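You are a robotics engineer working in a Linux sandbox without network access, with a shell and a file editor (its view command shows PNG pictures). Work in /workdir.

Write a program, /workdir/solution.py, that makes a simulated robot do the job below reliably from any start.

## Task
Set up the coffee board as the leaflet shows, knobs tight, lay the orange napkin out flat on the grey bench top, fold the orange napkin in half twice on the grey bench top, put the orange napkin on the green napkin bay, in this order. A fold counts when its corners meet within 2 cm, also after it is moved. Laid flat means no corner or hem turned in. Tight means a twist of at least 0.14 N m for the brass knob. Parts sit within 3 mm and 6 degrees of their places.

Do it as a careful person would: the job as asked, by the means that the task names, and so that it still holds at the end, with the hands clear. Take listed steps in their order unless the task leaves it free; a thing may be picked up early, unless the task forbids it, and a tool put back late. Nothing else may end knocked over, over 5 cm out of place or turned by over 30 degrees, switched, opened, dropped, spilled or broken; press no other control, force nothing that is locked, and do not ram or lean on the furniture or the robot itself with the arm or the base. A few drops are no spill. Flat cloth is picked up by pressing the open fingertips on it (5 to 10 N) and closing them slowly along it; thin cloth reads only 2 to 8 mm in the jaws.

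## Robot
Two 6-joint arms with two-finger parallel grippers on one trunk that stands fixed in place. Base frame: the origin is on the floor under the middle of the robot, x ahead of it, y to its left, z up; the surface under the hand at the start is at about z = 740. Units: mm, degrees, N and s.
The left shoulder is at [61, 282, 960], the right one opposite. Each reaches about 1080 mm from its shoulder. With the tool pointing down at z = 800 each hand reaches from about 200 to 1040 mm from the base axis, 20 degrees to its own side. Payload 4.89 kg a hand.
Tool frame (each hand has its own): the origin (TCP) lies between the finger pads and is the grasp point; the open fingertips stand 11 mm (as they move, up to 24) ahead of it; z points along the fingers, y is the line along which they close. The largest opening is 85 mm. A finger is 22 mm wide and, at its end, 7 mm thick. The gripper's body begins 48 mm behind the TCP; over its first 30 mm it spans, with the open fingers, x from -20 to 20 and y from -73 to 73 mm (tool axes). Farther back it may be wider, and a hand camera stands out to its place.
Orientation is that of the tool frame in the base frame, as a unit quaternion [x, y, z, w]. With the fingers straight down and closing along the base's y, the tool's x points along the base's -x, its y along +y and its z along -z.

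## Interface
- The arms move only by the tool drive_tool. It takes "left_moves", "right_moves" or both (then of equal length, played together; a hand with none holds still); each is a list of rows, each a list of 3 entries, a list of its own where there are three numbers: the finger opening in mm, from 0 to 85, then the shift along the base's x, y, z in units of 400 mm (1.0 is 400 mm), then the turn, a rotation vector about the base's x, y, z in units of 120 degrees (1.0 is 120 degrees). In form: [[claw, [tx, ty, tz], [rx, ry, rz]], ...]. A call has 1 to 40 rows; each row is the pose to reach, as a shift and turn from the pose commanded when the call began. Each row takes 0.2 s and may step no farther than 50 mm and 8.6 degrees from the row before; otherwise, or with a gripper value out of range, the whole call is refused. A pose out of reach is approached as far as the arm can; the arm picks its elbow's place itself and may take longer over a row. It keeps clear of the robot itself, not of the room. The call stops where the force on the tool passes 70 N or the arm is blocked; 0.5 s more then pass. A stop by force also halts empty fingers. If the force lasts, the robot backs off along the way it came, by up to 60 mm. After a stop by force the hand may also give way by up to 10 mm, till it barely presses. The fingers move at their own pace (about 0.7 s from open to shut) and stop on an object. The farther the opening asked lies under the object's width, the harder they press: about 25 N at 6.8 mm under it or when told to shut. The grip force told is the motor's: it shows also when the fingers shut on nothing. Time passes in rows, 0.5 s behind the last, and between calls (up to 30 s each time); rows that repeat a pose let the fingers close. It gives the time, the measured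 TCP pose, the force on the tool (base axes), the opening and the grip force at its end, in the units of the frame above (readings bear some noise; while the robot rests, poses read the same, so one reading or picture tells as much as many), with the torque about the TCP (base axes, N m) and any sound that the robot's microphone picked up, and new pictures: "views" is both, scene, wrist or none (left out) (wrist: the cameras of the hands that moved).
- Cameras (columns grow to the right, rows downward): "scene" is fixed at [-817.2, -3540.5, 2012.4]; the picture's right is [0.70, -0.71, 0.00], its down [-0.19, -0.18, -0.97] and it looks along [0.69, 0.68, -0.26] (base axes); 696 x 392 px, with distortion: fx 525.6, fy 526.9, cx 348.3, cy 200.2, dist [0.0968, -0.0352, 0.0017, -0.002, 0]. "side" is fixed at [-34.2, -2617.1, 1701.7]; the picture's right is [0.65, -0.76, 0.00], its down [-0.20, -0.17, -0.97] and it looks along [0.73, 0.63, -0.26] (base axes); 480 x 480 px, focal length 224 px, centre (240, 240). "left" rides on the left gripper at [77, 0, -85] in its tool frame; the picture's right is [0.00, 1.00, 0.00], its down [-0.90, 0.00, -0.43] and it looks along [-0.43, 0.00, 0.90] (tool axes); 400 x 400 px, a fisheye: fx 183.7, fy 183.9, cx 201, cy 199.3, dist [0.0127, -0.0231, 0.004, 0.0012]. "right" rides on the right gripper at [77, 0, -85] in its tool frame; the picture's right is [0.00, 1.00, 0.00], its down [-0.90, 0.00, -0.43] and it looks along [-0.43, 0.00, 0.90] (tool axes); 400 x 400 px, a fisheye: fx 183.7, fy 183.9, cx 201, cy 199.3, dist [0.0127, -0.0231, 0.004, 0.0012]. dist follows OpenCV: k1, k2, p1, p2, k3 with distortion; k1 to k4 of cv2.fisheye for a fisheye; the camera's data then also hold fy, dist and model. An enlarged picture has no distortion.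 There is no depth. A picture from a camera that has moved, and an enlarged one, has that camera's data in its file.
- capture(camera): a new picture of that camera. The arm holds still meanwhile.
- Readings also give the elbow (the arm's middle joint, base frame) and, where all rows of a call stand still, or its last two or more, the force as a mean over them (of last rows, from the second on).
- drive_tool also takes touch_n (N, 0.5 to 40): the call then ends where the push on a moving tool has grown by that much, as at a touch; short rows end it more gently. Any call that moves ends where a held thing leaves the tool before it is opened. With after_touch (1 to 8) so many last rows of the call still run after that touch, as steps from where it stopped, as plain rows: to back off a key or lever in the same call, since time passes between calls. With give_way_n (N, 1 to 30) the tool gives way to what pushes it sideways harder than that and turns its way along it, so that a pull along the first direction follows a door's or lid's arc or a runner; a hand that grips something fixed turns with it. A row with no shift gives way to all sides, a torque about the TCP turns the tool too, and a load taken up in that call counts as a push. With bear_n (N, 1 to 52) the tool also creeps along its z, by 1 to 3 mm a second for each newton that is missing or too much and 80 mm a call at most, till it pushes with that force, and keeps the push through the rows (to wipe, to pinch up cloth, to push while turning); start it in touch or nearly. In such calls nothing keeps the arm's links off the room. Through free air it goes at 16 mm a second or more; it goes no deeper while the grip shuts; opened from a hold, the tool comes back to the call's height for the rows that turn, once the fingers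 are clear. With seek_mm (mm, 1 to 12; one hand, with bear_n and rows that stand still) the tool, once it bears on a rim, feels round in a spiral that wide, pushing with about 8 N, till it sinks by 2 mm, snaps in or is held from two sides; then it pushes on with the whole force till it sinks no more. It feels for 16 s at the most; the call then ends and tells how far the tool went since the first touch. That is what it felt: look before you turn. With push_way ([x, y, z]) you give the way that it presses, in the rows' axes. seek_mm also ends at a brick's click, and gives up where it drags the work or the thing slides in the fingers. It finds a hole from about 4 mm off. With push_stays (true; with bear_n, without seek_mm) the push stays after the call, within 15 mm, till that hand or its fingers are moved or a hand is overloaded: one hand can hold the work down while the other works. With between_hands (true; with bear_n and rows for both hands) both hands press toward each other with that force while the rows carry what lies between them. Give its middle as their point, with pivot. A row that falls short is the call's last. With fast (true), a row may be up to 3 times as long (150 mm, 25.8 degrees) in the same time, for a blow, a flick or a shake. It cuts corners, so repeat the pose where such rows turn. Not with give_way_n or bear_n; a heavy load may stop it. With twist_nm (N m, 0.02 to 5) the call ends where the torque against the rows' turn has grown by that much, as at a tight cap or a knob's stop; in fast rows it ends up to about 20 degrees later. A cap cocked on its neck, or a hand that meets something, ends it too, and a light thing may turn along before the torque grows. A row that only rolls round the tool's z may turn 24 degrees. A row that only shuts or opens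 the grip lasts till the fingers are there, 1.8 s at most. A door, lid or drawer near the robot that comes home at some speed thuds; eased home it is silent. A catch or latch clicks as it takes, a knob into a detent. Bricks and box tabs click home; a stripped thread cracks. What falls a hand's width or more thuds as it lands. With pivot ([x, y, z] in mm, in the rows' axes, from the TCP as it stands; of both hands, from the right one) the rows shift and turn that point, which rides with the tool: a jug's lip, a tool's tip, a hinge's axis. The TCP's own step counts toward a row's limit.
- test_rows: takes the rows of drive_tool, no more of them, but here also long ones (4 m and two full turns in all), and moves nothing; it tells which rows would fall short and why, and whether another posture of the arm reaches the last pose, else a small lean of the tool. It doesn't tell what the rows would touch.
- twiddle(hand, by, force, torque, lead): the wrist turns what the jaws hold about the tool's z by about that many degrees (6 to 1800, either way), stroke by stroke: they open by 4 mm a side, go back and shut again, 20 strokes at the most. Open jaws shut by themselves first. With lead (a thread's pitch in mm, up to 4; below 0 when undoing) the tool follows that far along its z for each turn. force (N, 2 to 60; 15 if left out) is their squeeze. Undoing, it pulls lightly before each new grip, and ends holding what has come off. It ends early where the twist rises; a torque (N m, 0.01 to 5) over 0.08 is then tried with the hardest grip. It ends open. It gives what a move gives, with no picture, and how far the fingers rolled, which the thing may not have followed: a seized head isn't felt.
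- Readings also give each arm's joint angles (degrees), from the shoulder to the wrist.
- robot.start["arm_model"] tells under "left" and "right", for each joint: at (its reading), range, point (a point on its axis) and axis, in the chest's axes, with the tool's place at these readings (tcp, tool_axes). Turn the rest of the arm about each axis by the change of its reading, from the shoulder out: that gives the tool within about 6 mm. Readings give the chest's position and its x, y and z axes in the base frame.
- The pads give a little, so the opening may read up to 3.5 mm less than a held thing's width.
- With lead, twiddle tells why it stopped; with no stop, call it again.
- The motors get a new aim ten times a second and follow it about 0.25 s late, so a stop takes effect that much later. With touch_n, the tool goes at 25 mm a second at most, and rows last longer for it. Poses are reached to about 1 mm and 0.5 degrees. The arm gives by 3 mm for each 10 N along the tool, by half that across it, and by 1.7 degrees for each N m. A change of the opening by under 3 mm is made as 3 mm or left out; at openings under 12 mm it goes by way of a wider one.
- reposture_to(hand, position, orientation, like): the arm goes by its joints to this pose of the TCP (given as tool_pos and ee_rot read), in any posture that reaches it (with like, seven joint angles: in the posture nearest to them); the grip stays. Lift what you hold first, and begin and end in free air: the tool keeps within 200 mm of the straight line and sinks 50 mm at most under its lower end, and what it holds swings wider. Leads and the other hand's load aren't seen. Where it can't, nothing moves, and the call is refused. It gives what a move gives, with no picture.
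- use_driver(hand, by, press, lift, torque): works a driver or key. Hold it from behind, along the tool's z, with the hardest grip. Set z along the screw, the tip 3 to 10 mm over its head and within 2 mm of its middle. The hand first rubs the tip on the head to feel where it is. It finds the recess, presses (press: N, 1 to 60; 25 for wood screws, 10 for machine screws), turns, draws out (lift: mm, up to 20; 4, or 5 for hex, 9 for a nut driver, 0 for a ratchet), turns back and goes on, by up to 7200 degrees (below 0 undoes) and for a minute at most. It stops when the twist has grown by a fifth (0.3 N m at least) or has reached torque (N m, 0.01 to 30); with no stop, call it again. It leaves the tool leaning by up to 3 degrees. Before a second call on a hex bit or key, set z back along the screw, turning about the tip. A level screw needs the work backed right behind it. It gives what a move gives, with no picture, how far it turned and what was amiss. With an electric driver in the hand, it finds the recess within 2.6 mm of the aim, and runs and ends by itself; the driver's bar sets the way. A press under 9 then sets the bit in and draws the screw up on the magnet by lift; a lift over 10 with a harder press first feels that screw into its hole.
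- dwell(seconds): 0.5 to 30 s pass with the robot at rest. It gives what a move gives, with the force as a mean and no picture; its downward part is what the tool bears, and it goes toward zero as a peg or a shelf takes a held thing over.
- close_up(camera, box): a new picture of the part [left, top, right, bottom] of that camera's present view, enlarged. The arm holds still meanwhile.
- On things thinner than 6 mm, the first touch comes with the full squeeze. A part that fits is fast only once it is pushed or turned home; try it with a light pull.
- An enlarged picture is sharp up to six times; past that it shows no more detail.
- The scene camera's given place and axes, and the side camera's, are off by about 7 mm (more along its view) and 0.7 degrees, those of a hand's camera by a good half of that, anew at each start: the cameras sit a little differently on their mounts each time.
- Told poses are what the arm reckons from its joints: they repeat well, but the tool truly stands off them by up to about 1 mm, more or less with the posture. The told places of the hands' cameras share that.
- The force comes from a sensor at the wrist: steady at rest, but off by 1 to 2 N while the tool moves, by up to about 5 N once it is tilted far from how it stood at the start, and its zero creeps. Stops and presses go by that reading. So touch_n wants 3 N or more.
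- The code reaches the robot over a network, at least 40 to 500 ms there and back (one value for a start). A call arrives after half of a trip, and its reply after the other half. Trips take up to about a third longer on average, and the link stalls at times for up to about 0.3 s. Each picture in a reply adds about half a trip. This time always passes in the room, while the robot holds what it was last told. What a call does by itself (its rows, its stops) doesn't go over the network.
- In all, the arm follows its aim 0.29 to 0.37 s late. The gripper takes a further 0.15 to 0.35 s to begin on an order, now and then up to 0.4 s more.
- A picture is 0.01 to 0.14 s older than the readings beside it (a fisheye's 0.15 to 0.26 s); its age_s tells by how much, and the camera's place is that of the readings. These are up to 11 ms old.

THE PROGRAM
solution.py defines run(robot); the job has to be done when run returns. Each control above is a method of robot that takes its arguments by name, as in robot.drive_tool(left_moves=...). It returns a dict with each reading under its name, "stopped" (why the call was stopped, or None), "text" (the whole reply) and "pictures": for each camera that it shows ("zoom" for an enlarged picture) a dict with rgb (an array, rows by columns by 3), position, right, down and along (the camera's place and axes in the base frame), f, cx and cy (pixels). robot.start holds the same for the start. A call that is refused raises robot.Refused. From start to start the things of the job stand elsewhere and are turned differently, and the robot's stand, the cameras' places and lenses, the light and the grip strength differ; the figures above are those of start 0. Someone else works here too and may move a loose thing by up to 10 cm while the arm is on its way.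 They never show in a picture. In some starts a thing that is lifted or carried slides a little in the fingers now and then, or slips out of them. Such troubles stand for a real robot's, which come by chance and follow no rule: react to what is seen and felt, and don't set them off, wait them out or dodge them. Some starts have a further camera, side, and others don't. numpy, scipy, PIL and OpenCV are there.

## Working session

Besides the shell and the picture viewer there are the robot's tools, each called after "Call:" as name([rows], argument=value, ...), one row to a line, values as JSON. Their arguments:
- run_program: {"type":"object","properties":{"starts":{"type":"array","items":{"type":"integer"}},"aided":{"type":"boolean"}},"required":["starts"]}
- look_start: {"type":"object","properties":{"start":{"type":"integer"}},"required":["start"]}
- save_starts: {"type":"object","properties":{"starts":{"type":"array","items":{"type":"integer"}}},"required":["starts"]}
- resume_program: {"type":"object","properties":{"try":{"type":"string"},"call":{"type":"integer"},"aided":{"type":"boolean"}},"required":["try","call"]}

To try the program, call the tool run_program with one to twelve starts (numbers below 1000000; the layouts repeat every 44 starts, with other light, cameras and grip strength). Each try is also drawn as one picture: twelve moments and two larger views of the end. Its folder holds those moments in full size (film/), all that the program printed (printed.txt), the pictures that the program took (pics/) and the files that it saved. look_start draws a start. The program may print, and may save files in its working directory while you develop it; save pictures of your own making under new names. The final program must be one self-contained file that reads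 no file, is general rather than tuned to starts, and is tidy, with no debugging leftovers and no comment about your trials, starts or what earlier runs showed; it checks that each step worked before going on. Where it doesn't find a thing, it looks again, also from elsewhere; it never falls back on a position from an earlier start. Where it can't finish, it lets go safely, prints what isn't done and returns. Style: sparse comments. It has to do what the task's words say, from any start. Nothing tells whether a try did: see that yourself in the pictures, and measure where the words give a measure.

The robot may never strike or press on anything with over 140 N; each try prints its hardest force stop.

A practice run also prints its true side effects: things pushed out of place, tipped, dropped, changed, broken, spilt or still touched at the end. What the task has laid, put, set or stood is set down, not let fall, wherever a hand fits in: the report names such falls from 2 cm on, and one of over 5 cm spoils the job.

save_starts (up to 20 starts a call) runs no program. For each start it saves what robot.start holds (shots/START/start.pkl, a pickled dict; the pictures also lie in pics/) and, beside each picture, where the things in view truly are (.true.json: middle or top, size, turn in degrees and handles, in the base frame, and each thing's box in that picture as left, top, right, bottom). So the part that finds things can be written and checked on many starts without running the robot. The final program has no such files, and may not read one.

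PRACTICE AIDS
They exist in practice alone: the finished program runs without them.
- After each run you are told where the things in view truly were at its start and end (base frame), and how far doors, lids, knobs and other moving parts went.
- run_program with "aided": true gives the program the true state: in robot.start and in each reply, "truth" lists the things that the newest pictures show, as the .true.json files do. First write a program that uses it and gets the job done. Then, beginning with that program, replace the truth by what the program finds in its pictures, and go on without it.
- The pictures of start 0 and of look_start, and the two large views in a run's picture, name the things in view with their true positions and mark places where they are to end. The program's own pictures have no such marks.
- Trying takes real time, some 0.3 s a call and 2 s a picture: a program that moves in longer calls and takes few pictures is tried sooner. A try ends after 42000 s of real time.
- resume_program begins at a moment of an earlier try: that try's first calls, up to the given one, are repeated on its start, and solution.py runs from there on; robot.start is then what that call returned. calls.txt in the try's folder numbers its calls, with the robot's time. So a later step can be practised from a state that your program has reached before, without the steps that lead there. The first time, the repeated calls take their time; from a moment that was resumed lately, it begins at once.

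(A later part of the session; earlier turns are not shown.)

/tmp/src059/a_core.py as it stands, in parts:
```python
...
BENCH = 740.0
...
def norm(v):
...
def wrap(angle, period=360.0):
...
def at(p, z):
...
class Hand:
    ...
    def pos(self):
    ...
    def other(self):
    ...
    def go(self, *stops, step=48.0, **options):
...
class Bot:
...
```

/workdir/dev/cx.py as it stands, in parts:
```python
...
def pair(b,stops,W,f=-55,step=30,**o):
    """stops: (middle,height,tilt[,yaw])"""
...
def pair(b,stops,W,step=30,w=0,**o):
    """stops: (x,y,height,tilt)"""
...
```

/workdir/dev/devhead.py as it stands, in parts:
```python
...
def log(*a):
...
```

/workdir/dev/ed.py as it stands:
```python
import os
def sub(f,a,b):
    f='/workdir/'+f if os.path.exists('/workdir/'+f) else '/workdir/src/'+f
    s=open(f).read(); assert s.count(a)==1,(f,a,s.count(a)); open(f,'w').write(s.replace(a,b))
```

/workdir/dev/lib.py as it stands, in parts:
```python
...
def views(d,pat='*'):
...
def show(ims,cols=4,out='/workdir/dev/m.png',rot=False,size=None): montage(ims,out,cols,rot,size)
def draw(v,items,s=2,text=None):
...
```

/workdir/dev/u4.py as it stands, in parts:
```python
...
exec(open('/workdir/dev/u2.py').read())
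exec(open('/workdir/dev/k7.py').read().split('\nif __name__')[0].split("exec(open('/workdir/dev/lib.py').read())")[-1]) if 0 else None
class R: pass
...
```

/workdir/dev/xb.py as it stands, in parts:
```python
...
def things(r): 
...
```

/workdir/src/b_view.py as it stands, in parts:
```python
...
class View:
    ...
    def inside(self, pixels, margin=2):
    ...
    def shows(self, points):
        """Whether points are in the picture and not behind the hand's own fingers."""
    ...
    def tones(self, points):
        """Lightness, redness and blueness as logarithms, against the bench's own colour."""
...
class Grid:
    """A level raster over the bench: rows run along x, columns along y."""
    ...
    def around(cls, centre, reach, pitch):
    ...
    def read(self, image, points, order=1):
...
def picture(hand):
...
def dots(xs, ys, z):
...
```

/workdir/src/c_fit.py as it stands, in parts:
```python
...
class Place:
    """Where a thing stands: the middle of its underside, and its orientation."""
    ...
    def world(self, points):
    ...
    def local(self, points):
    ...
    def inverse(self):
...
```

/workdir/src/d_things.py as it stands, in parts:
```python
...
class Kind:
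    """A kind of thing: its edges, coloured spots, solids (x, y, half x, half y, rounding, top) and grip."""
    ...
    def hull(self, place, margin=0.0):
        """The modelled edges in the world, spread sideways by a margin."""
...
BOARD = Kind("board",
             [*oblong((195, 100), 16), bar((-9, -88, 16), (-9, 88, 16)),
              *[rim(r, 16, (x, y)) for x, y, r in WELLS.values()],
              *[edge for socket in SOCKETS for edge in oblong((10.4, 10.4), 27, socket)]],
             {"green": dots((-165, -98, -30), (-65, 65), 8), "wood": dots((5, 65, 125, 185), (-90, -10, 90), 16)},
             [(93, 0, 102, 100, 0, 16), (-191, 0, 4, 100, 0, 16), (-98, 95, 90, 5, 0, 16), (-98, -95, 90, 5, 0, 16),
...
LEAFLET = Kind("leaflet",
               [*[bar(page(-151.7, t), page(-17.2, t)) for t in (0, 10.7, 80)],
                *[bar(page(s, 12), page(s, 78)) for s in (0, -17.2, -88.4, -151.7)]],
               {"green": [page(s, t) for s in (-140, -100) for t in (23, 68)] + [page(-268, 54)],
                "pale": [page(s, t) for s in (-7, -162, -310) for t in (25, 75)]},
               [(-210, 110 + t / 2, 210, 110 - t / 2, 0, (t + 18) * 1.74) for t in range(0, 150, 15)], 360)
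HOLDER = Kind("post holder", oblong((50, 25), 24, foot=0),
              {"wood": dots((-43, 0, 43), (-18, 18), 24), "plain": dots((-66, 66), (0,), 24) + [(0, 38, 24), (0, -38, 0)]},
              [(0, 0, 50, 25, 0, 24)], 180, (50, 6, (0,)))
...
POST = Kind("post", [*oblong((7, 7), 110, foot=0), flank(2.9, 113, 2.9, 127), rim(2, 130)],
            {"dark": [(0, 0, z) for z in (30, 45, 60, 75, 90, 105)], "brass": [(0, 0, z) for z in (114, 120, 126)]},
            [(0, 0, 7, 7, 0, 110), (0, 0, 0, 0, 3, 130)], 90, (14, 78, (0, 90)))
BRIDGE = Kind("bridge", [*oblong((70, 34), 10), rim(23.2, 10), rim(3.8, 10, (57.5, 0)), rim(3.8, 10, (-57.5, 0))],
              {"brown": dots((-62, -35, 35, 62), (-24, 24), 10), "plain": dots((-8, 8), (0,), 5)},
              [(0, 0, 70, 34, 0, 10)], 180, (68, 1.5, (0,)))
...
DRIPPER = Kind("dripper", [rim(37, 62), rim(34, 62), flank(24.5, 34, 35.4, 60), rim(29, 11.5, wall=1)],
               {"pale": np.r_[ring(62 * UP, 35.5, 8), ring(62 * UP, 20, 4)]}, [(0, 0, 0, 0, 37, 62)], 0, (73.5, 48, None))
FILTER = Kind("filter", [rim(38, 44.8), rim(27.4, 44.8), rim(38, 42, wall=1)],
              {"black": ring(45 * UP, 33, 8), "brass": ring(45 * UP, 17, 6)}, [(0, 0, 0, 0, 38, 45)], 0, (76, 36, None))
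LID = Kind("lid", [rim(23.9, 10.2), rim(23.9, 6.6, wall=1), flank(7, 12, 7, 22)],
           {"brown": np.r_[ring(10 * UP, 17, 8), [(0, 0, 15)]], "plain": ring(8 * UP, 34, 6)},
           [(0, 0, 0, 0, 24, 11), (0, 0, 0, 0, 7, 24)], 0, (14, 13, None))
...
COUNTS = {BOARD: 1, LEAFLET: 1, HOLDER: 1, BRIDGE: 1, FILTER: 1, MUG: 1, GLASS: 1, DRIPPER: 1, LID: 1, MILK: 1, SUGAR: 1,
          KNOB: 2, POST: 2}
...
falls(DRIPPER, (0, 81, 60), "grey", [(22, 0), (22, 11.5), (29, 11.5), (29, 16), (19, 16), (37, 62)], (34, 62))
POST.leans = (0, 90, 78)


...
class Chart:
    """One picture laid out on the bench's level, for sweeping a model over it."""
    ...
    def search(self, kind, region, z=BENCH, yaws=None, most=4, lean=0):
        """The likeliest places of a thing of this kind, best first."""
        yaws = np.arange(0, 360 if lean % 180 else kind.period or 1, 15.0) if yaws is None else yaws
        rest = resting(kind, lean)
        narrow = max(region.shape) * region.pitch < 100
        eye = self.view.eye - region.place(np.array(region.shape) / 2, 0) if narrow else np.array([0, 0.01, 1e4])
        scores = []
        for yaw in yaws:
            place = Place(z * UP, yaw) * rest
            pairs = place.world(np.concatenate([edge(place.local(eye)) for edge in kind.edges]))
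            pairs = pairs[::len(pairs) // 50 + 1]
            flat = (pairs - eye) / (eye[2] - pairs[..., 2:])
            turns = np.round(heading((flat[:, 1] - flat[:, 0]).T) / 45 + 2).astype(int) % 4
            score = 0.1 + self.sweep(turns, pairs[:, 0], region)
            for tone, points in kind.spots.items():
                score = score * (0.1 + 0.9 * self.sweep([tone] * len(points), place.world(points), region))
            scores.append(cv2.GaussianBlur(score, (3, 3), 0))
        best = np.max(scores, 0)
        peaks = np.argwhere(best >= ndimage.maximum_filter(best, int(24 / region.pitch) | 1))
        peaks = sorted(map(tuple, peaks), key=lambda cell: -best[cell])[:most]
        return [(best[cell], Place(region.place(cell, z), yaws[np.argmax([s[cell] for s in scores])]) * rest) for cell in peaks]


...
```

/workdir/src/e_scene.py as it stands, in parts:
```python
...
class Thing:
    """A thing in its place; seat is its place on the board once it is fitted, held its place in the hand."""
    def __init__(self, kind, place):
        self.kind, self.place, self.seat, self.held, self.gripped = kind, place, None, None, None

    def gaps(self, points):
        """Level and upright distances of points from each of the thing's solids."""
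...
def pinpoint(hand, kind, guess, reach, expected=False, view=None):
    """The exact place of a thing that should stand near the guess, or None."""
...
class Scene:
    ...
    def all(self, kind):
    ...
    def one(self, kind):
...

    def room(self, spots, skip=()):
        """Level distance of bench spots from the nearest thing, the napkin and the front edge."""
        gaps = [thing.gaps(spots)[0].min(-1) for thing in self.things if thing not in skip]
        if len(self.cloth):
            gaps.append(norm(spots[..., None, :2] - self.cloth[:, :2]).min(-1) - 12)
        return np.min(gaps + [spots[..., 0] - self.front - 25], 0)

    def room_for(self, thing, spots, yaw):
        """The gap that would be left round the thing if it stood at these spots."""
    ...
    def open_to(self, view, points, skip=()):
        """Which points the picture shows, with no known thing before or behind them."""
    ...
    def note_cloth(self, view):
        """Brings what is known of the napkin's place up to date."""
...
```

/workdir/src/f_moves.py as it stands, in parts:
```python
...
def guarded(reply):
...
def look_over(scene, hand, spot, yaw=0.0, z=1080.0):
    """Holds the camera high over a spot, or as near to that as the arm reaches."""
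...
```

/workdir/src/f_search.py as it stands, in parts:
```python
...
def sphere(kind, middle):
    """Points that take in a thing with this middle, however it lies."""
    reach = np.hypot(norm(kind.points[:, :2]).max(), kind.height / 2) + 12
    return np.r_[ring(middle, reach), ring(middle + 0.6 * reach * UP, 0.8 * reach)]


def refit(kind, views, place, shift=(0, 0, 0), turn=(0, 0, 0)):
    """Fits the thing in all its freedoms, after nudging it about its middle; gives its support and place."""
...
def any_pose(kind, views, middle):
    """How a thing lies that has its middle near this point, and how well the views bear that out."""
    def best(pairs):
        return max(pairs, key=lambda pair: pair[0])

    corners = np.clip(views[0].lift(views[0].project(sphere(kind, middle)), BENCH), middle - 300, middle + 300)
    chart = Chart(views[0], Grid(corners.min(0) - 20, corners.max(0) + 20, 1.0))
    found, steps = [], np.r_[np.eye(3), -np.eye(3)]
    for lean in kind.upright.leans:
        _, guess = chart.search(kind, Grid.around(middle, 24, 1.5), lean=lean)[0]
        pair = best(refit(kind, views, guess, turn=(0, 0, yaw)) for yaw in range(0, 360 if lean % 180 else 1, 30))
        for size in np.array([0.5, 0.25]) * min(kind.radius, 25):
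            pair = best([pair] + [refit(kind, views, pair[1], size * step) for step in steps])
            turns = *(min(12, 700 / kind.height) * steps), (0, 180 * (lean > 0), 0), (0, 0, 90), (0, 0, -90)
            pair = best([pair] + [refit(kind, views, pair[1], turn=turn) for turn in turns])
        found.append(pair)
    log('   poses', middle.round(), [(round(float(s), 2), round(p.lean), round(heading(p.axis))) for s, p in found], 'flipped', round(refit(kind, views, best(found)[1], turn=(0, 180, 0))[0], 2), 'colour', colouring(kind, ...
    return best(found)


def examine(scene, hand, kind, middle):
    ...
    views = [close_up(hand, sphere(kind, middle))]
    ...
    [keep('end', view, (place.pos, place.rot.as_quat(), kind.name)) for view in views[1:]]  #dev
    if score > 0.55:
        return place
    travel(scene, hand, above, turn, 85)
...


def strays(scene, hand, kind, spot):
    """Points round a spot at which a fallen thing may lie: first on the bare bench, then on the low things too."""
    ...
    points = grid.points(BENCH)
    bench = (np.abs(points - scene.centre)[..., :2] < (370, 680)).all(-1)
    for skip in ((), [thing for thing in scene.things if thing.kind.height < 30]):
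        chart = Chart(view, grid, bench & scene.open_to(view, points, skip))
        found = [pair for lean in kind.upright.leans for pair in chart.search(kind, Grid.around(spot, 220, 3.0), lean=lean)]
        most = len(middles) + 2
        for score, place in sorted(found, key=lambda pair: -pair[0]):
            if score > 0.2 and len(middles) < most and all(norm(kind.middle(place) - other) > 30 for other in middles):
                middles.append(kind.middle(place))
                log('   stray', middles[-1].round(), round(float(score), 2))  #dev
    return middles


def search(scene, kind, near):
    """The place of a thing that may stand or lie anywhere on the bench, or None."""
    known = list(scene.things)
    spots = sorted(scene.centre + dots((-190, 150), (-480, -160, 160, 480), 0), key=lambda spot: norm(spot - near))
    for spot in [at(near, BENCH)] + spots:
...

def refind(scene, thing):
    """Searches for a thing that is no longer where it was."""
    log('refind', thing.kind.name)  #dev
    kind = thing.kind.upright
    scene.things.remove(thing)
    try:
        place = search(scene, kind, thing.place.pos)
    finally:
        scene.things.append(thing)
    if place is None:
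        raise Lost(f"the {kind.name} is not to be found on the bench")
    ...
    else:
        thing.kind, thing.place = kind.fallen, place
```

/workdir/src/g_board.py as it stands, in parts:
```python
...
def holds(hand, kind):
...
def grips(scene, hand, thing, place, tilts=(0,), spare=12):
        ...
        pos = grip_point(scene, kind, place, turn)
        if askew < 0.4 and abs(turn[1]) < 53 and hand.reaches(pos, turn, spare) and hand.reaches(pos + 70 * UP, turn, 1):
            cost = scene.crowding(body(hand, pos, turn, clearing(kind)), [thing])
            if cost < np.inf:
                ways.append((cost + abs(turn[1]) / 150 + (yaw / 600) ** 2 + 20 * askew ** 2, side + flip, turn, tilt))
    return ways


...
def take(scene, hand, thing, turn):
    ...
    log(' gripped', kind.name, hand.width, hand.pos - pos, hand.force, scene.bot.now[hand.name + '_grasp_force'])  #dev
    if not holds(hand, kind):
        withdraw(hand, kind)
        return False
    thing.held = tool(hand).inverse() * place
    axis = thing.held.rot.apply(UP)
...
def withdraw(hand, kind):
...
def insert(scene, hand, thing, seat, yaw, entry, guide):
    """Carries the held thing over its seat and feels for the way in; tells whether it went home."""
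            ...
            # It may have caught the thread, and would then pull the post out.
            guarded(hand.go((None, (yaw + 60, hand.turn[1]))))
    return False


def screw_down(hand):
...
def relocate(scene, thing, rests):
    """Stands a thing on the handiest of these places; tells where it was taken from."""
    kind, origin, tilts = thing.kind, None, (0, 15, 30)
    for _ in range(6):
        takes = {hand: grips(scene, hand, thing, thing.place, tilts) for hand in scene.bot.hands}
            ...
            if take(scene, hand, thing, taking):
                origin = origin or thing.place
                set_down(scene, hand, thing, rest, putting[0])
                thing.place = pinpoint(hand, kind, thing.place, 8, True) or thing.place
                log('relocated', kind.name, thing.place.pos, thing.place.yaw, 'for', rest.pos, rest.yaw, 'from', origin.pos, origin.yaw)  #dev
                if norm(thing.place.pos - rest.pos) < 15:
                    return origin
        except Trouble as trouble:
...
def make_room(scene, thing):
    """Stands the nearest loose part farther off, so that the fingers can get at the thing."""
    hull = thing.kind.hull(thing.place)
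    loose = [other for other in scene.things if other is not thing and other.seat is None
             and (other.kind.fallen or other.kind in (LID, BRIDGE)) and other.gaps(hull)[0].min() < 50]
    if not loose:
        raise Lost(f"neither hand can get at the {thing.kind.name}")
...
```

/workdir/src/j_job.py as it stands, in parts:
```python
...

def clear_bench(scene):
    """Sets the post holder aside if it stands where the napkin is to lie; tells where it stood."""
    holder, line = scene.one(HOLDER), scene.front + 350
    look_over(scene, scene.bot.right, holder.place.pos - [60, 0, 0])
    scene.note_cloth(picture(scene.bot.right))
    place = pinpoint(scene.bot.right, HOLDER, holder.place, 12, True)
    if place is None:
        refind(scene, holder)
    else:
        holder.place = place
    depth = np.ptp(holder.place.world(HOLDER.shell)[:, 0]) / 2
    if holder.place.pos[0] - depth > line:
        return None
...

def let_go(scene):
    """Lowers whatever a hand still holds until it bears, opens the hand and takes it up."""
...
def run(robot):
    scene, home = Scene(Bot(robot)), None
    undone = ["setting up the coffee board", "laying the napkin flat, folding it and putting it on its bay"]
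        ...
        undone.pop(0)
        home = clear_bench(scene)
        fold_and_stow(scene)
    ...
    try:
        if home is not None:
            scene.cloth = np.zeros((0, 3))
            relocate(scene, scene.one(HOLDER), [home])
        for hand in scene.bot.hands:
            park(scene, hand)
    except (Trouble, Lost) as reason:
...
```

View /workdir/dev/m.png

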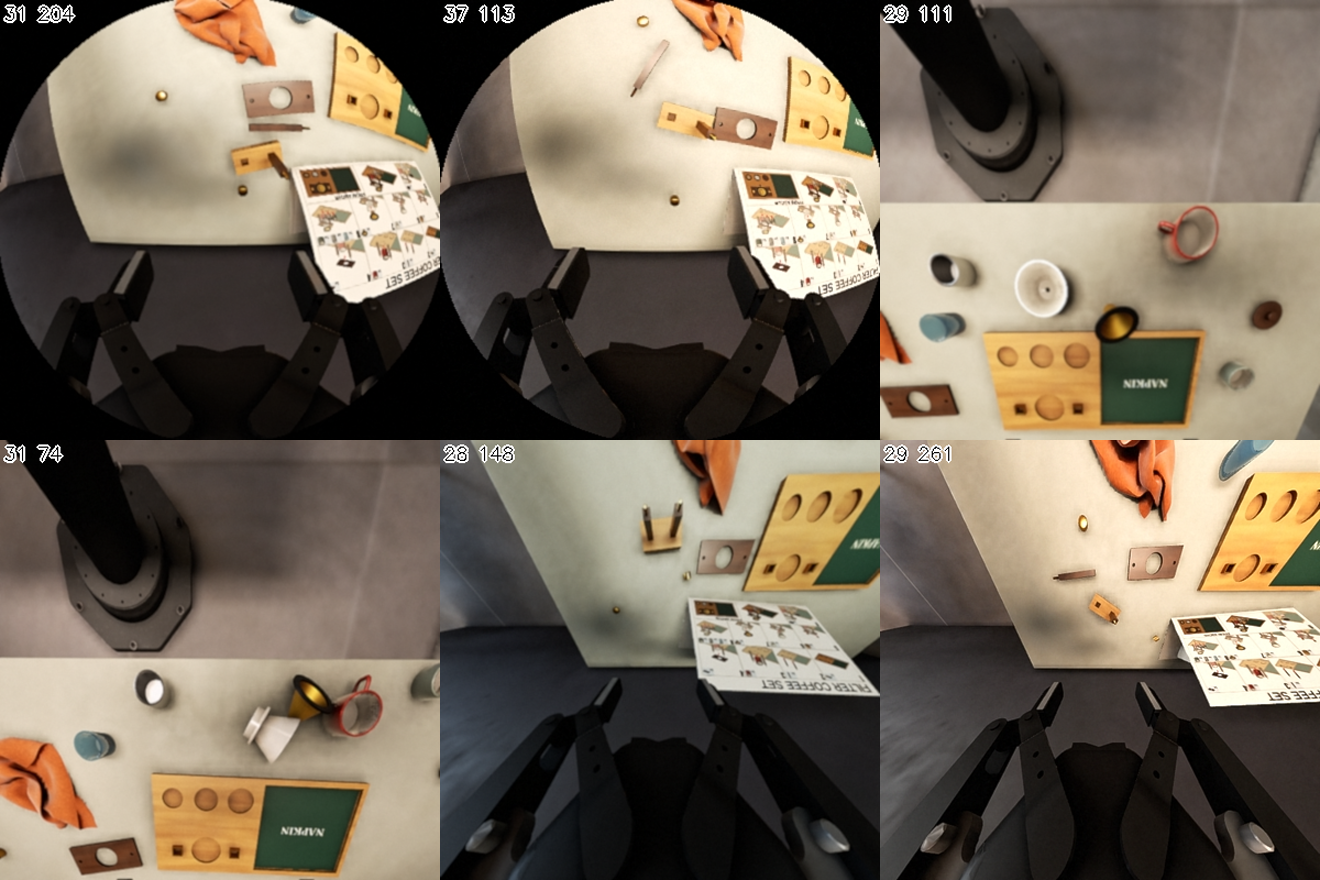

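```bash
cd /workdir && sed -n '/DROP post/,/RESULT/p' runs/061_start36/log.txt | grep -v -E '^   (check|stray)' | sed 's/  */ /g' | cut -c1-140 | awk 'NR<16 || /held|route|in post|after|hemmed/' | head -44; grep -n -A22 '^def likeness' src/b_view.py; grep -n -B1 -A14 '^TONES' src/b_view.py
```

```text
DROP post 246 471.3
refind post
 poses [659. -28. 747.] [(0.24, 3, 95), (0.3, 93, -70), (0.35, 79, -135)] flipped 0.22 colour 0.65
 poses [686. 92. 760.] [(0.26, 1, 69), (0.31, 98, 27), (0.29, 81, -151)] flipped 0.12 colour 0.0
 poses [617. 50. 747.] [(0.43, 1, -47), (0.36, 98, -151), (0.37, 81, -175)] flipped 0.19 colour 0.28
 poses [680. 62. 747.] [(0.25, 2, 135), (0.39, 92, 45), (0.23, 75, -91)] flipped 0.26 colour 0.0
 poses [657. -77. 747.] [(0.18, 1, 67), (0.67, 99, -86), (0.6, 79, 94)] flipped 0.59 colour 0.0
 poses [600. -20. 747.] [(0.33, 3, 82), (0.28, 89, 9), (0.33, 100, -168)] flipped 0.22 colour 0.29
 poses [702. -62. 805.] [(0.31, 1, -1), (0.45, 85, -90), (0.24, 79, -107)] flipped 0.31 colour 0.0
 poses [765. 211. 805.] [(0.24, 4, 97), (0.61, 91, 1), (0.15, 75, 15)] flipped 0.44 colour 0.0
 poses [633. -49. 747.] [(0.36, 4, 152), (0.4, 96, 61), (0.28, 80, 103)] flipped 0.29 colour 0.0
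 poses [639. -55. 805.] [(0.4, 5, 137), (0.66, 91, 92), (0.37, 81, 49)] flipped 0.5 colour 0.59
 poses [662. -79. 755.] [(0.29, 4, -62), (0.68, 93, 92), (0.68, 91, -87)] flipped 0.58 colour 0.19
 found post [664.09 -79.12 743.87] 93 92 [([730.0, -38.0, 811.0], 0), ([665.0, -79.0, 747.0], 90)]
route post left [ 92.33 -41.5 ] [ 0.76 52. ] [810.15 376.03 748. ] 0
 held post 14.0 change [3.03 0.57 0.84] [ 0.11 -1.52 0.19] 0.86 [err [4.2, 0.4, 2.5] yaw 2.0 truetilt 6]
 held post 14.0 change [3.51 0.46 0.87] [ 0.1 -1.78 0.18] 0.83 [err [2.4, 0.8, 1.4] yaw 2.7 truetilt 4]
 held post 14.0 change [2.27 0.82 0.77] [ 0.2 -1.24 0.28] 0.85 [err [2.1, 0.5, 2.1] yaw 2.8 truetilt 4]
 held post 14.0 change [1.89 0.63 0.3 ] [ 0.15 -0.87 0.22] 0.83 [err [2.0, 1.4, 0.7] yaw 2.0 truetilt 5]
 held post 14.0 change [3.26 0.75 0.82] [ 0.01 -1.63 0.09] 0.8 [err [4.5, 0.1, 1.6] yaw 2.3 truetilt 6]
route post left [0.44 0. ] [0.52 0. ] [809.18 376.06 748. ] 0
 held post 14.0 change [-1.45 0.39 0.18] [-0.04 0.58 0. ] 0.85 [err [-1.2, 0.6, 0.5] yaw 0.4 truetilt 1]
 hemmed [-2.49 2. -0.9 ]
 in post 0 (0, -1, 0)
 after post [-1.22 -0.12 0. ] 0.09 [err [-0.9, -0.5, 0.0] yaw -0.5 truetilt 0]
122:def likeness(tones, name):
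123-    low, high = np.array(TONES[name]).T
124-    return np.clip(1 - (np.maximum(low - tones, tones - high) / [0.3, 0.07, 0.07]).max(-1), 0, 1)
125-
126-
127-def balance(view):
128-    """Takes the bench's colour from a wide picture."""
129-    points = Grid((520, -300), (950, 700), 6).points(BENCH)
130-    colours = view.sample(view.project(points))[view.shows(points)]
131-    view.hand.white = np.median(colours[colours.min(1) >= np.percentile(colours.min(1), 45)], 0)
132-
133-
134-def picture(hand):
135-    return View(hand.bot.call("capture", camera=hand.name)["pictures"][hand.name], hand)
136-
137-
138-def close_up(hand, points):
139-    """An enlarged picture that takes in the given points."""
140-    start = hand.bot.robot.start
141-    first = start["pictures"][hand.name]
142-    carry = hand.rot * Rot.from_quat(start[hand.name + "_ee_rot"]).inv()
143-    data = dict(first, position=hand.pos + carry.apply(first["position"] - np.array(start[hand.name + "_tool_pos"])),
144-                **{k: carry.apply(first[k]) for k in ("right", "down", "along")})
103-
104:TONES = {
105-    "wood": ((-1.3, 0.2), (0.05, 0.42), (-0.95, -0.28)),
106-    "green": ((-3.0, -0.7), (-0.9, -0.18), (-0.5, 0.0)),
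107-    "brown": ((-3.0, -0.8), (0.28, 0.7), (-0.62, -0.15)),
108-    "brass": ((-2.6, 0.2), (0.0, 0.85), (-2.2, -0.66)),
109-    "gleam": ((-3.0, 0.4), (-0.02, 0.6), (-2.2, -0.35)),
110-    "red": ((-2.2, -0.2), (0.55, 1.8), (-0.42, 0.15)),
111-    "orange": ((-2.4, 0.3), (0.27, 1.3), (-1.1, -0.2)),
112-    "blue": ((-1.3, 0.0), (-0.7, -0.13), (0.04, 0.4)),
113-    "black": ((-3.3, -0.8), (-0.1, 0.22), (-0.2, 0.12)),
114-    "dark": ((-3.0, -0.45), (0.03, 0.7), (-0.62, 0.0)),
115-    "dim": ((-1.4, -0.35), (-0.1, 0.15), (-0.17, 0.08)),
116-    "pale": ((-0.5, 0.4), (-0.08, 0.1), (-0.1, 0.12)),
117-    "grey": ((-3.0, 0.6), (-0.12, 0.13), (-0.2, 0.15)),
118-    "plain": ((-1.3, 0.4), (-0.1, 0.13), (-0.2, 0.12)),
```

```bash
cd /workdir && cat > dev/u7.py <<'EOF'
exec(open('/workdir/dev/lib.py').read())
for d,c,p in (('31',201,(823,90)),('37',111,(760,-56)),('29',254,(768,-242)),('28',261,(494,-210)),('34',236,(644,-161)),('36',246,(665,-79))):
    vs=[v for v in views('runs/061_start'+d,'s[tc][ra]*') if v.call>c]
    P=at(p,752)[None]
    print(d,[v.tones(P)[0].round(2).tolist() for v in vs if v.shows(P)[0]][:4].__repr__().replace('99999','').replace('00000','')[:0],np.array([v.tones(P)[0] for v in vs if v.shows(P)[0]][:5]).round(2).tolist().__len__())
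    print(np.array([v.tones(P)[0] for v in vs if v.shows(P)[0]][:6]).T)
EOF
python3 dev/u7.py
```

```text
31  5
[[-0.62 -0.76 -0.65 -0.74 -0.98 -1.27]
 [ 0.32  0.34  0.33  0.35  0.45  0.48]
 [-0.19 -0.19 -0.19 -0.2  -0.36 -0.37]]
37  5
[[-0.01 -0.05 -0.1  -0.1  -0.34 -0.6 ]
 [ 0.01  0.02  0.02  0.03  0.04  0.08]
 [ 0.   -0.02  0.01 -0.03 -0.09 -0.14]]
29  5
[[-0.87 -0.94 -1.28 -1.38 -0.06 -0.16]
 [ 0.32  0.33  0.48  0.48  0.09  0.12]
 [-0.16 -0.18 -0.3  -0.34 -0.02 -0.03]]
28  1
[[-0.34]
 [ 0.14]
 [-0.09]]
34  5
[[-0.15 -0.51 -1.89 -2.33 -0.5  -0.82]
 [ 0.15  0.21  0.56  0.71  0.28  0.34]
 [-0.06 -0.08 -0.45 -0.42 -0.12 -0.16]]
36  5
[[ 0.11 -0.07 -1.48 -1.81 -0.34 -0.69]
 [-0.01  0.07  0.42  0.37  0.21  0.21]
 [ 0.02 -0.02 -0.28 -0.33 -0.13 -0.14]]
```

```bash
cd /workdir && cat > /tmp/e3.py <<'EOF'
import sys; sys.path.insert(0,'/workdir/dev')
from ed import sub
sub('d_things.py','''POST.leans = (0, 90, 78)
''','''POST.fallen = Kind("post", POST.edges, {"dark": dots((0,), (-3, 3), range(10, 110, 18)), "plain": dots((0,), (-14, 14), (15, 55, 95))},
                   POST.solids, 90)
POST.fallen.upright, POST.leans = POST, (0, 90, 78)
''')
sub('d_things.py','''        yaws = np.arange(0, 360 if lean % 180 else kind.period or 1, 15.0) if yaws is None else yaws
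''','''        if yaws is None:
            yaws = np.arange(0, 360, min(15.0, 800 / kind.height)) if lean % 180 else np.arange(0, kind.period or 1, 15.0)
''')
sub('f_search.py','''    bench = (np.abs(points - scene.centre)[..., :2] < (370, 680)).all(-1)
    for skip in ((), [thing for thing in scene.things if thing.kind.height < 30]):
        chart = Chart(view, grid, bench & scene.open_to(view, points, skip))
        found = [pair for lean in kind.upright.leans for pair in chart.search(kind, Grid.around(spot, 220, 3.0), lean=lean)]
        most = len(middles) + 2
        for score, place in sorted(found, key=lambda pair: -pair[0]):
            if score > 0.2 and len(middles) < most and all(norm(kind.middle(place) - other) > 30 for other in middles):
                middles.append(kind.middle(place))
                log('   stray', middles[-1].round(), round(float(score), 2))  #dev
    return middles
''','''    bench = (np.abs(points - scene.centre)[..., :2] < (370, 680)).all(-1)
    whole = Chart(view, grid, bench & view.shows(points))

    def likely(chart, centre, reach):
        found = [pair for lean in kind.upright.leans for pair in chart.search(kind, Grid.around(centre, reach, 3.0), lean=lean)]
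        return [kind.middle(place) for score, place in sorted(found, key=lambda pair: -pair[0]) if score > 0.2]

    for skip in ((), [thing for thing in scene.things if thing.kind.height < 30]):
        most = len(middles) + 2
        for rough in likely(Chart(view, grid, bench & scene.open_to(view, points, skip)), spot, 220)[:5]:
            for middle in likely(whole, rough, 45)[:1] + [rough] if len(middles) < most else ():
                if all(norm(middle - other) > 25 for other in middles) and not scene.inside(middle):
                    middles.append(middle)
                    log('   stray', middles[-1].round())  #dev
    return middles
''')
sub('f_search.py','''    if score > 0.55:
''','''    if score > 0.55 and not scene.inside(kind.middle(place)):
''')
sub('f_search.py','''        thing.kind, thing.place = kind.fallen, place
''','''        thing.kind, thing.place = kind if kind is POST else kind.fallen, place


def follow_holder(scene):
    """Looks whether the post holder has been moved, and with it the posts that stand in it."""
    holder, hand = scene.one(HOLDER), scene.bot.right
    before = holder.place
    posts = [post for post in scene.all(POST) if norm(before.local(post.place.pos)) < 35 and post.place.lean < 8]
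    look_over(scene, hand, before.pos - [60, 0, 0])
    place = pinpoint(hand, HOLDER, before, 12, True)
    if place is None:
        refind(scene, holder, posts)
    else:
        holder.place = place
    holder.place = Place(holder.place.pos, before.yaw + wrap(holder.place.yaw - before.yaw, 180))
    for post in posts:
        post.place = holder.place * before.inverse() * post.place
''')
sub('f_search.py','''def refind(scene, thing):
    """Searches for a thing that is no longer where it was."""
''','''def refind(scene, thing, riders=()):
    """Searches for a thing that is no longer where it was; the riders will have gone with it."""
''')
sub('f_search.py','''    kind = thing.kind.upright
    scene.things.remove(thing)
    try:
        place = search(scene, kind, thing.place.pos)
    finally:
        scene.things.append(thing)
''','''    kind, known = thing.kind.upright, scene.things
    if kind is POST:
        follow_holder(scene)
    scene.things = [other for other in known if other not in (thing, *riders)]
    try:
        place = search(scene, kind, thing.place.pos)
    finally:
        scene.things = known
''')
sub('e_scene.py','''    def room(self, spots, skip=()):''','''    def inside(self, point):
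        return any((np.maximum(*thing.gaps(point)) < 0).any() for thing in self.things)

    def room(self, spots, skip=()):''')
sub('e_scene.py','''        self.kind, self.place, self.seat, self.held, self.gripped = kind, place, None, None, None
''','''        self.kind, self.place, self.seat, self.held, self.gripped = kind, place, None, None, None
        self.home, self.missed = None, []  # where it stood before it was set aside, and the grips that failed
''')
sub('g_board.py','''            if cost < np.inf:
                ways.append''','''            cost += sum(norm(wrap(np.subtract(turn, miss))) < 12 for miss in thing.missed if place is thing.place)
            if cost < np.inf:
                ways.append''')
sub('g_board.py','if askew < 0.4 and abs','if askew < (0.4 if kind.width < 60 else 0.1) and abs')
sub('g_board.py','''    if not holds(hand, kind):
        withdraw(hand, kind)
''','''    if not holds(hand, kind):
        thing.missed.append(turn)
        withdraw(hand, kind)
''')
sub('g_board.py','''            guarded(hand.go((None, (yaw + 60, hand.turn[1]))))
''','''            guarded(hand.go((None, (yaw + 60, hand.turn[1]))))
        if abs(hand.turn[1]) > 35:
            break
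''')
sub('g_board.py','''    """Stands a thing on the handiest of these places; tells where it was taken from."""
    kind, origin, tilts = thing.kind, None, (0, 15, 30)
''','''    """Stands a thing on the handiest of these places."""
    kind, tilts = thing.kind.upright, (0, 15, 30)
''')
sub('g_board.py','origin = origin or thing.place','thing.home = thing.home or thing.place')
sub('g_board.py','origin.pos, origin.yaw','thing.home.pos, thing.home.yaw')
sub('g_board.py','return origin','return')
sub('g_board.py','''    hull = thing.kind.hull(thing.place)
    loose = [other for other in scene.things if other is not thing and other.seat is None
             and (other.kind.fallen or other.kind in (LID, BRIDGE)) and other.gaps(hull)[0].min() < 50]
''','''    hull, fast = thing.kind.hull(thing.place), [BOARD, LEAFLET, POST] + [HOLDER] * (thing.kind is POST)
    loose = [other for other in scene.things if other is not thing and other.seat is None
             and other.kind not in fast and other.gaps(hull)[0].min() < 50]
''')
s=open('/workdir/src/j_job.py').read()
a=s.index('def clear_bench'); b=s.index('def let_go')
s=s[:a]+'''def clear_bench(scene):
    """Sets the post holder aside if it stands where the napkin is to lie."""
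    holder, line = scene.one(HOLDER), scene.front + 350
    follow_holder(scene)
    scene.note_cloth(picture(scene.bot.right))
    depth = np.ptp(holder.place.world(HOLDER.shell)[:, 0]) / 2
    if holder.place.pos[0] - depth < line:
        spots = [at((line + depth + 10, holder.place.pos[1] - by), BENCH) for by in range(0, 250, 50)]
        relocate(scene, holder, [Place(spot, holder.place.yaw) for spot in spots if scene.room_for(holder, spot, holder.place.yaw) > 15])


'''+s[b:]
s=s.replace('scene, home = Scene(Bot(robot)), None','scene = Scene(Bot(robot))').replace('home = clear_bench(scene)','clear_bench(scene)')
s=s.replace('''        if home is not None:
            scene.cloth = np.zeros((0, 3))
            relocate(scene, scene.one(HOLDER), [home])
''','''        scene.cloth = np.zeros((0, 3))
        for holder in [holder for holder in scene.all(HOLDER) if holder.home is not None]:
            relocate(scene, holder, [holder.home])
''')
open('/workdir/src/j_job.py','w').write(s)
EOF
python3 /tmp/e3.py; grep -n -A4 "^def dots" src/b_view.py; cat dev/naph.py | cut -c1-220; cat dev/shim.py dev/st.py dev/n1.py | cut -c1-220
```

```text
154:def dots(xs, ys, z):
155-    return [(x, y, z) for x in xs for y in ys]
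156-
157-
158-def ring(centre, radius, count=12):
# ---- napkin dev helpers
_S=[0]
def _nap(scene):
    t=true(scene.bot,'orange napkin')
    return (np.array(t[0]['own_corners'],float),t[0]) if t else (None,None)
def _fmt(A): return str(np.round(A).astype(int).tolist()).replace(' ','')
def sketch(scene,sheet,tag,marks=()):
    C,t=_nap(scene); v=sheet.views[-1]; r=max(110,sheet.size.max()/2+50) if tag!='far' else 200; g=Grid.around(sheet.place.pos,r,r/150)
    im=v.sample(v.project(g.points(sheet.level)))[:301,:301][::-1,::-1,::-1].astype(np.uint8).copy()
    px=lambda p:tuple(int(x) for x in 300-g.cells(p)[::-1])
    for p in sheet.outline[::3]: cv2.circle(im,px(p),0,(0,255,255),-1)
    for k,a in zip(*sheet.tips()): cv2.putText(im,str(int(a)),px(sheet.outline[k]),0,.4,(0,0,0))
    for p in marks: cv2.circle(im,px(p),5,(0,255,0),2)
    txt=f'{tag} sh {sheet.share:.2f} size {_fmt(sheet.size)} yaw {sheet.place.yaw:.0f} at {_fmt(sheet.place.pos[:2])} sq {_fmt(sheet.squareness())}'
    if C is not None:
        for i,p in enumerate(C):
            q=px(v.lift(v.project(p),sheet.level)); cv2.circle(im,q,2,(255,0,0),-1); cv2.putText(im,f'{i}:{int(p[2]-740)}',(q[0]-8,q[1]+13),0,.4,(255,0,0))
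        txt+=f" | open {t['lies_open']} "+_state(C,t)
    _S[0]+=1
    if tag not in('round','far'): log(f's{_S[0]} t{int(scene.bot.now["time"])} c{_N[0]}',txt)
    cv2.putText(im,f"{_S[0]} {tag} {t['lies_open'] if t else round(sheet.share,2)}",(2,16),0,.55,(0,0,0),2); cv2.imwrite(f's{_S[0]:02d}_{tag.split()[0]}.png',im)
    if tag not in('round','lined'):
        for w in sheet.views: keep('sheet_'+tag.split()[0],w,C)
def _state(C,t):
    d=norm(C[:,None]-C)
    if d.max()<70: return f'SPREAD {d.max():.0f} xy {norm((C[:,None]-C)[...,:2]).max():.0f} '+_fmt(C-at(C.mean(0),740))+_fmt(C.mean(0)[:2])+f" top {t['top_z']-740:.0f}"
    s=norm(C-np.roll(C,-1,0))
    for k in (0,1):
        if max(s[k],s[k+2])<70: return 'PAIRS '+' '.join(_fmt((lambda a,b:a-b if a[2]>b[2] else b-a)(C[i],C[(i+1)%4]))+f'={s[i]:.0f}' for i in sorted((k,k+2),key=lambda i:-C[i,1]))+f" top {t['top_z']-740:.0f}"
    return f'sides {_fmt(s)} diag {d[0,2]:.0f} {d[1,3]:.0f} z {_fmt(C[:,2]-740)}'
def held(scene,tag):
    C,t=_nap(scene)
    if C is None: return
    hs=[h for h in scene.bot.hands if h.claw==0 and h.width>.7]
    rel=[_fmt(frame(*h.turn[:2]).inv().apply(C[norm(C-h.pos).argmin()]-h.pos)-tip(0)*UP)+f'#{norm(C-h.pos).argmin()}' for h in hs]
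    log('  ',tag,f'c{_N[0]}',*rel,[h.width for h in hs],_state(C,t))
def judge(scene,tag,corners):
    C,t=_nap(scene)
    if C is not None: log('  ',tag,'x',_fmt(corners[:,0]-scene.front-4),'true-est',*[_fmt(C[norm(C-c)<max(25,norm(C-c).min()+.1)]-c) for c in corners])
class Capped(Exception): pass
_CAP=[1e9]; _trace0=trace
def trace(bot,name,args,reply):
    _trace0(bot,name,args,reply)
    if bot.now['time']>_CAP[0]: log('CAPPED'); raise Capped()
def board_done(sc):
    b=sc.bot; log('BOARD DONE',b.now['time'],f'c{_N[0]}'); _CAP[0]=b.now['time']+_NAPCAP
    log('STATE',repr(dict(things=[(t.kind.name,t.place.pos.round(2).tolist(),round(float(t.place.yaw),2)) for t in sc.things],fronts=[float(sc.front)],hands=[(h.mount.round(3).tolist(),h.white.tolist()) for h in b.hands]
_NAPCAP=1100
ARM={'left': {'at': [11.33, 13.51, 0.0, 89.94, 103.45, 90.0, 11.36], 'range': [[-170.0, 170.0], [-95.0, 112.0], [0.0, 0.0], [2.0, 164.0], [-66.0, 273.0], [-170.0, 170.0], [-175.0, 175.0]], 'point': [[60.0, 420.0, 0.0], [
class Shim:
    def __init__(s,robot):
        s.r=robot; st=dict(robot.start); pics={}
        for n in ('left','right'):
            rep=robot.capture(camera=n); st.update(rep); pics[n]=rep['pictures'][n]
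        st['pictures']=pics; st.setdefault('arm_model',ARM); s.start=st
    def __getattr__(s,k): return getattr(s.r,k)
def resumed(robot):
    b=Bot(Shim(robot))
    for h in b.hands:
        h.claw=0.0 if h.width<9 else min(85.0,h.width); z=h.rot.apply(UP); h.turn[0]=heading(h.rot.apply([0,1,0]))-90
        h.turn[1]=round(np.degrees(np.arctan2(z@way(h.turn[0]),-z[2])))
    return b
def restore(robot,state):
    b=resumed(robot); sc=Scene(b); K={k.name:k for k in COUNTS}
    sc.things=[Thing(K[n],Place(p,y)) for n,p,y in state['things']]; sc.fronts=state['fronts']
    for h,(m,w) in zip(b.hands,state['hands']): h.mount=np.array(m); h.white=np.array(w)
    return b,sc
STATES={'055_start10': {'things': [('board', [755.0, 394.17, 740.0], -91.96), ('leaflet', [933.15, 118.6, 740.0], -82.59), ('filter', [799.47, 299.95, 876.0], -91.69), ('mug', [800.64, 300.33, 748.0], -91.63), ('glass', 
import traceback
def run(robot):
    b,sc=restore(robot,STATES['055_start10']); sc.cloth=np.array([[697,-3,740.]]); _CAP[0]=b.now['time']+750
    try:
        fold_and_stow(sc); log('NAPKIN DONE',b.now['time'])
        fetch_back(sc,look_in_bay(sc)); sketch(sc,look_on_bench(sc),'fetched')
    except Exception as e: log('TROUBLE',traceback.format_exc())
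```

```bash
cd /workdir && cat > /tmp/e4.py <<'EOF'
import sys; sys.path.insert(0,'/workdir/dev')
from ed import sub
sub('d_things.py','''{"dark": dots((0,), (-3, 3), range(10, 110, 18)), "plain": dots((0,), (-14, 14), (15, 55, 95))},
                   POST.solids, 90)''','''{"dark": [(0, y, z) for y in (-3, 3) for z in range(10, 110, 18)],
                                        "plain": [(0, y, z) for y in (-14, 14) for z in (15, 55, 95)]}, POST.solids, 90)''')
EOF
python3 /tmp/e4.py; cat > dev/u7.py <<'EOF'
exec(open('/workdir/dev/lib.py').read())
import time
K={k.name:k for k in COUNTS}
for d,c,k,p in (('31',201,POST,(823,90)),('37',111,POST,(760,-56)),('36',246,POST,(665,-79)),('29',107,FILTER,(571,435)),('31',71,DRIPPER,(520,395))):
    st=eval([l for l in open(f'runs/061_start{d}/log.txt') if l.startswith('STATE')][0][6:].rsplit(' ',1)[0])
    sc=Scene(None); sc.fronts=st['fronts']; sc.things=[Thing(K[n],Place(q,y)) for n,q,y in st['things']]; sc.things.remove(sc.all(k)[0])
    v=[v for v in views('runs/061_start'+d,'strays') if v.call>c][0]
    close_up=lambda *a:v; t=time.time(); log=lambda *a:None
    print(d,k.name,p,np.round(strays(sc,v.hand,k.fallen,at(v.eye,BENCH))).astype(int).tolist(),round(time.time()-t,1))
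EOF
python3 dev/u7.py
```

```text
31 post (823, 90) [[823, 89, 747], [655, -43, 747]] 3.1
37 post (760, -56) [[590, -29, 747], [776, -98, 805], [998, -86, 747], [956, -41, 805]] 2.7
36 post (665, -79) [[676, -126, 805], [679, -3, 747], [718, -237, 805], [718, -201, 805]] 2.1
29 filter (571, 435) [[591, 387, 762], [771, 195, 761], [762, 309, 761]] 0.8
31 dripper (520, 395) [[461, 257, 772], [446, 491, 775], [452, 455, 775], [560, 383, 772], [566, 440, 772], [560, 473, 772]] 1.6
```

```bash
cd /workdir && cat > dev/u8.py <<'EOF'
exec(open('/workdir/dev/lib.py').read())
K={k.name:k for k in COUNTS}; ims=[]
for d,c,p in (('29',107,(591,387)),('31',71,(560,383))):
    vs=[v for v in views('runs/061_start'+d,'first') if v.call>c and v.call<c+45]
    for v in vs:
        k=K[v.extra[2]].fallen; pl=Place(v.extra[0],Rot.from_quat(v.extra[1]))
        if norm(k.middle(pl)[:2]-p)<35 and len(ims)<(2 if d=='29' else 4): ims.append(draw(v,[(k.edges,pl)],1,f'{d} {v.call}'))
for d,c in (('37',111),('36',246)):
    v=[v for v in views('runs/061_start'+d,'strays') if v.call>c][0]; ims.append(draw(v,[],1,f'{d} {v.call}')); print(v.eye)
show(ims,3,size=400)
EOF
python3 dev/u8.py
```

```text
[ 782.67  -63.51 1149.11]
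[ 700.8   -94.92 1151.35]
```

View /workdir/dev/m.png

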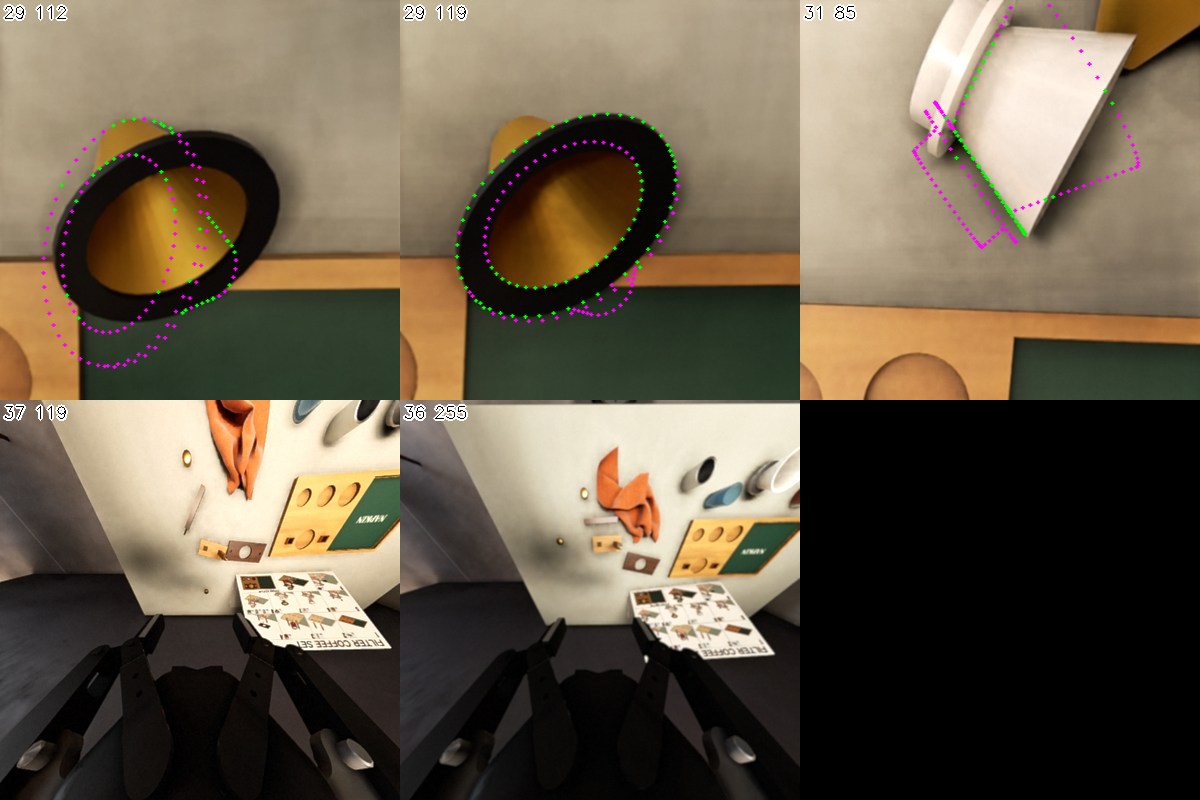

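```bash
cd /workdir && sed -n 138,153p src/b_view.py; cat > /tmp/e5.py <<'EOF'
import sys; sys.path.insert(0,'/workdir/dev')
from ed import sub
sub('f_search.py','''        _, guess = chart.search(kind, Grid.around(middle, 24, 1.5), lean=lean)[0]
        pair = best(refit(kind, views, guess, turn=(0, 0, yaw)) for yaw in range(0, 360 if lean % 180 else 1, 30))
''','''        region, sectors = Grid.around(middle, 18 + kind.height / 3, 1.5), range(0, 360 if lean % 180 else 1, 20)
        pair = best(refit(kind, views, chart.search(kind, region, yaws=yaw + np.array([0, 6.7, 13.3]), lean=lean)[0][1]) for yaw in sectors)
''')
sub('f_search.py','''kind.height / 2) + 12
''','''kind.height / 2) * 1.3 + 8
''')
EOF
python3 /tmp/e5.py; cat > dev/u8.py <<'EOF'
exec(open('/workdir/dev/lib.py').read())
import time
K={k.name:k for k in COUNTS}; ims=[]
for d,c,p in (('29',107,(591,387)),('31',71,(560,383)),('36',246,(665,-79))):
    vs=[v for v in views('runs/061_start'+d,'first') if v.call>c and v.call<c+45]
    for v in vs:
        k=K[v.extra[2]].fallen; pl=Place(v.extra[0],Rot.from_quat(v.extra[1])); t=time.time()
        if norm(k.middle(pl)[:2]-p)<35: s,q=any_pose(k,[v],at(p,761)); print(d,k.middle(q),time.time()-t)
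EOF
python3 dev/u8.py
```

```text
def close_up(hand, points):
    """An enlarged picture that takes in the given points."""
    start = hand.bot.robot.start
    first = start["pictures"][hand.name]
    carry = hand.rot * Rot.from_quat(start[hand.name + "_ee_rot"]).inv()
    data = dict(first, position=hand.pos + carry.apply(first["position"] - np.array(start[hand.name + "_tool_pos"])),
                **{k: carry.apply(first[k]) for k in ("right", "down", "along")})
    wide = View(data, hand)
    pixels = wide.project(np.reshape(points, (-1, 3)))
    centre, half = (pixels.min(0) + pixels.max(0)) / 2, max(np.ptp(pixels, axis=0).max() / 2 + 2, 16)
    box = np.clip(np.r_[centre - half, centre + half], 0, wide.rgb.shape[0]).round().astype(int)
    if min(box[2:] - box[:2]) < 12:
        raise Trouble("the place to look at is out of the camera's view")
    return View(hand.bot.call("close_up", camera=hand.name, box=box.tolist())["pictures"]["zoom"], hand)


   poses [591. 387. 761.] [(0.3, 27, 35), (0.29, 54, 40)] flipped 0.09 colour 0.7222222222222222
29 [586.8  380.4  748.68] 1.4832603931427002
   poses [591. 387. 761.] [(0.25, 12, -29), (0.58, 56, -139)] flipped 0.06 colour 0.4444444444444444
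29 [600.18 396.82 765.24] 1.5557308197021484
   poses [591. 387. 761.] [(0.25, 4, 86), (0.82, 59, 140)] flipped 0.1 colour 0.6059289886837914
29 [601.83 372.69 767.06] 1.2802908420562744
   poses [560. 383. 761.] [(0.25, 2, 101), (0.69, 81, 62), (0.64, 81, 62)] flipped 0.3 colour 1.0
31 [519.7  395.14 769.46] 2.7640130519866943
   poses [665. -79. 761.] [(0.19, 3, 102), (0.86, 92, -87), (0.73, 82, 93)] flipped 0.59 colour 1.0
36 [665.17 -99.17 746.44] 1.7318358421325684
   poses [665. -79. 761.] [(0.36, 8, -138), (0.9, 87, -88), (0.84, 79, -89)] flipped 0.39 colour 1.0
36 [664.55 -95.79 744.45] 1.700305461883545
```

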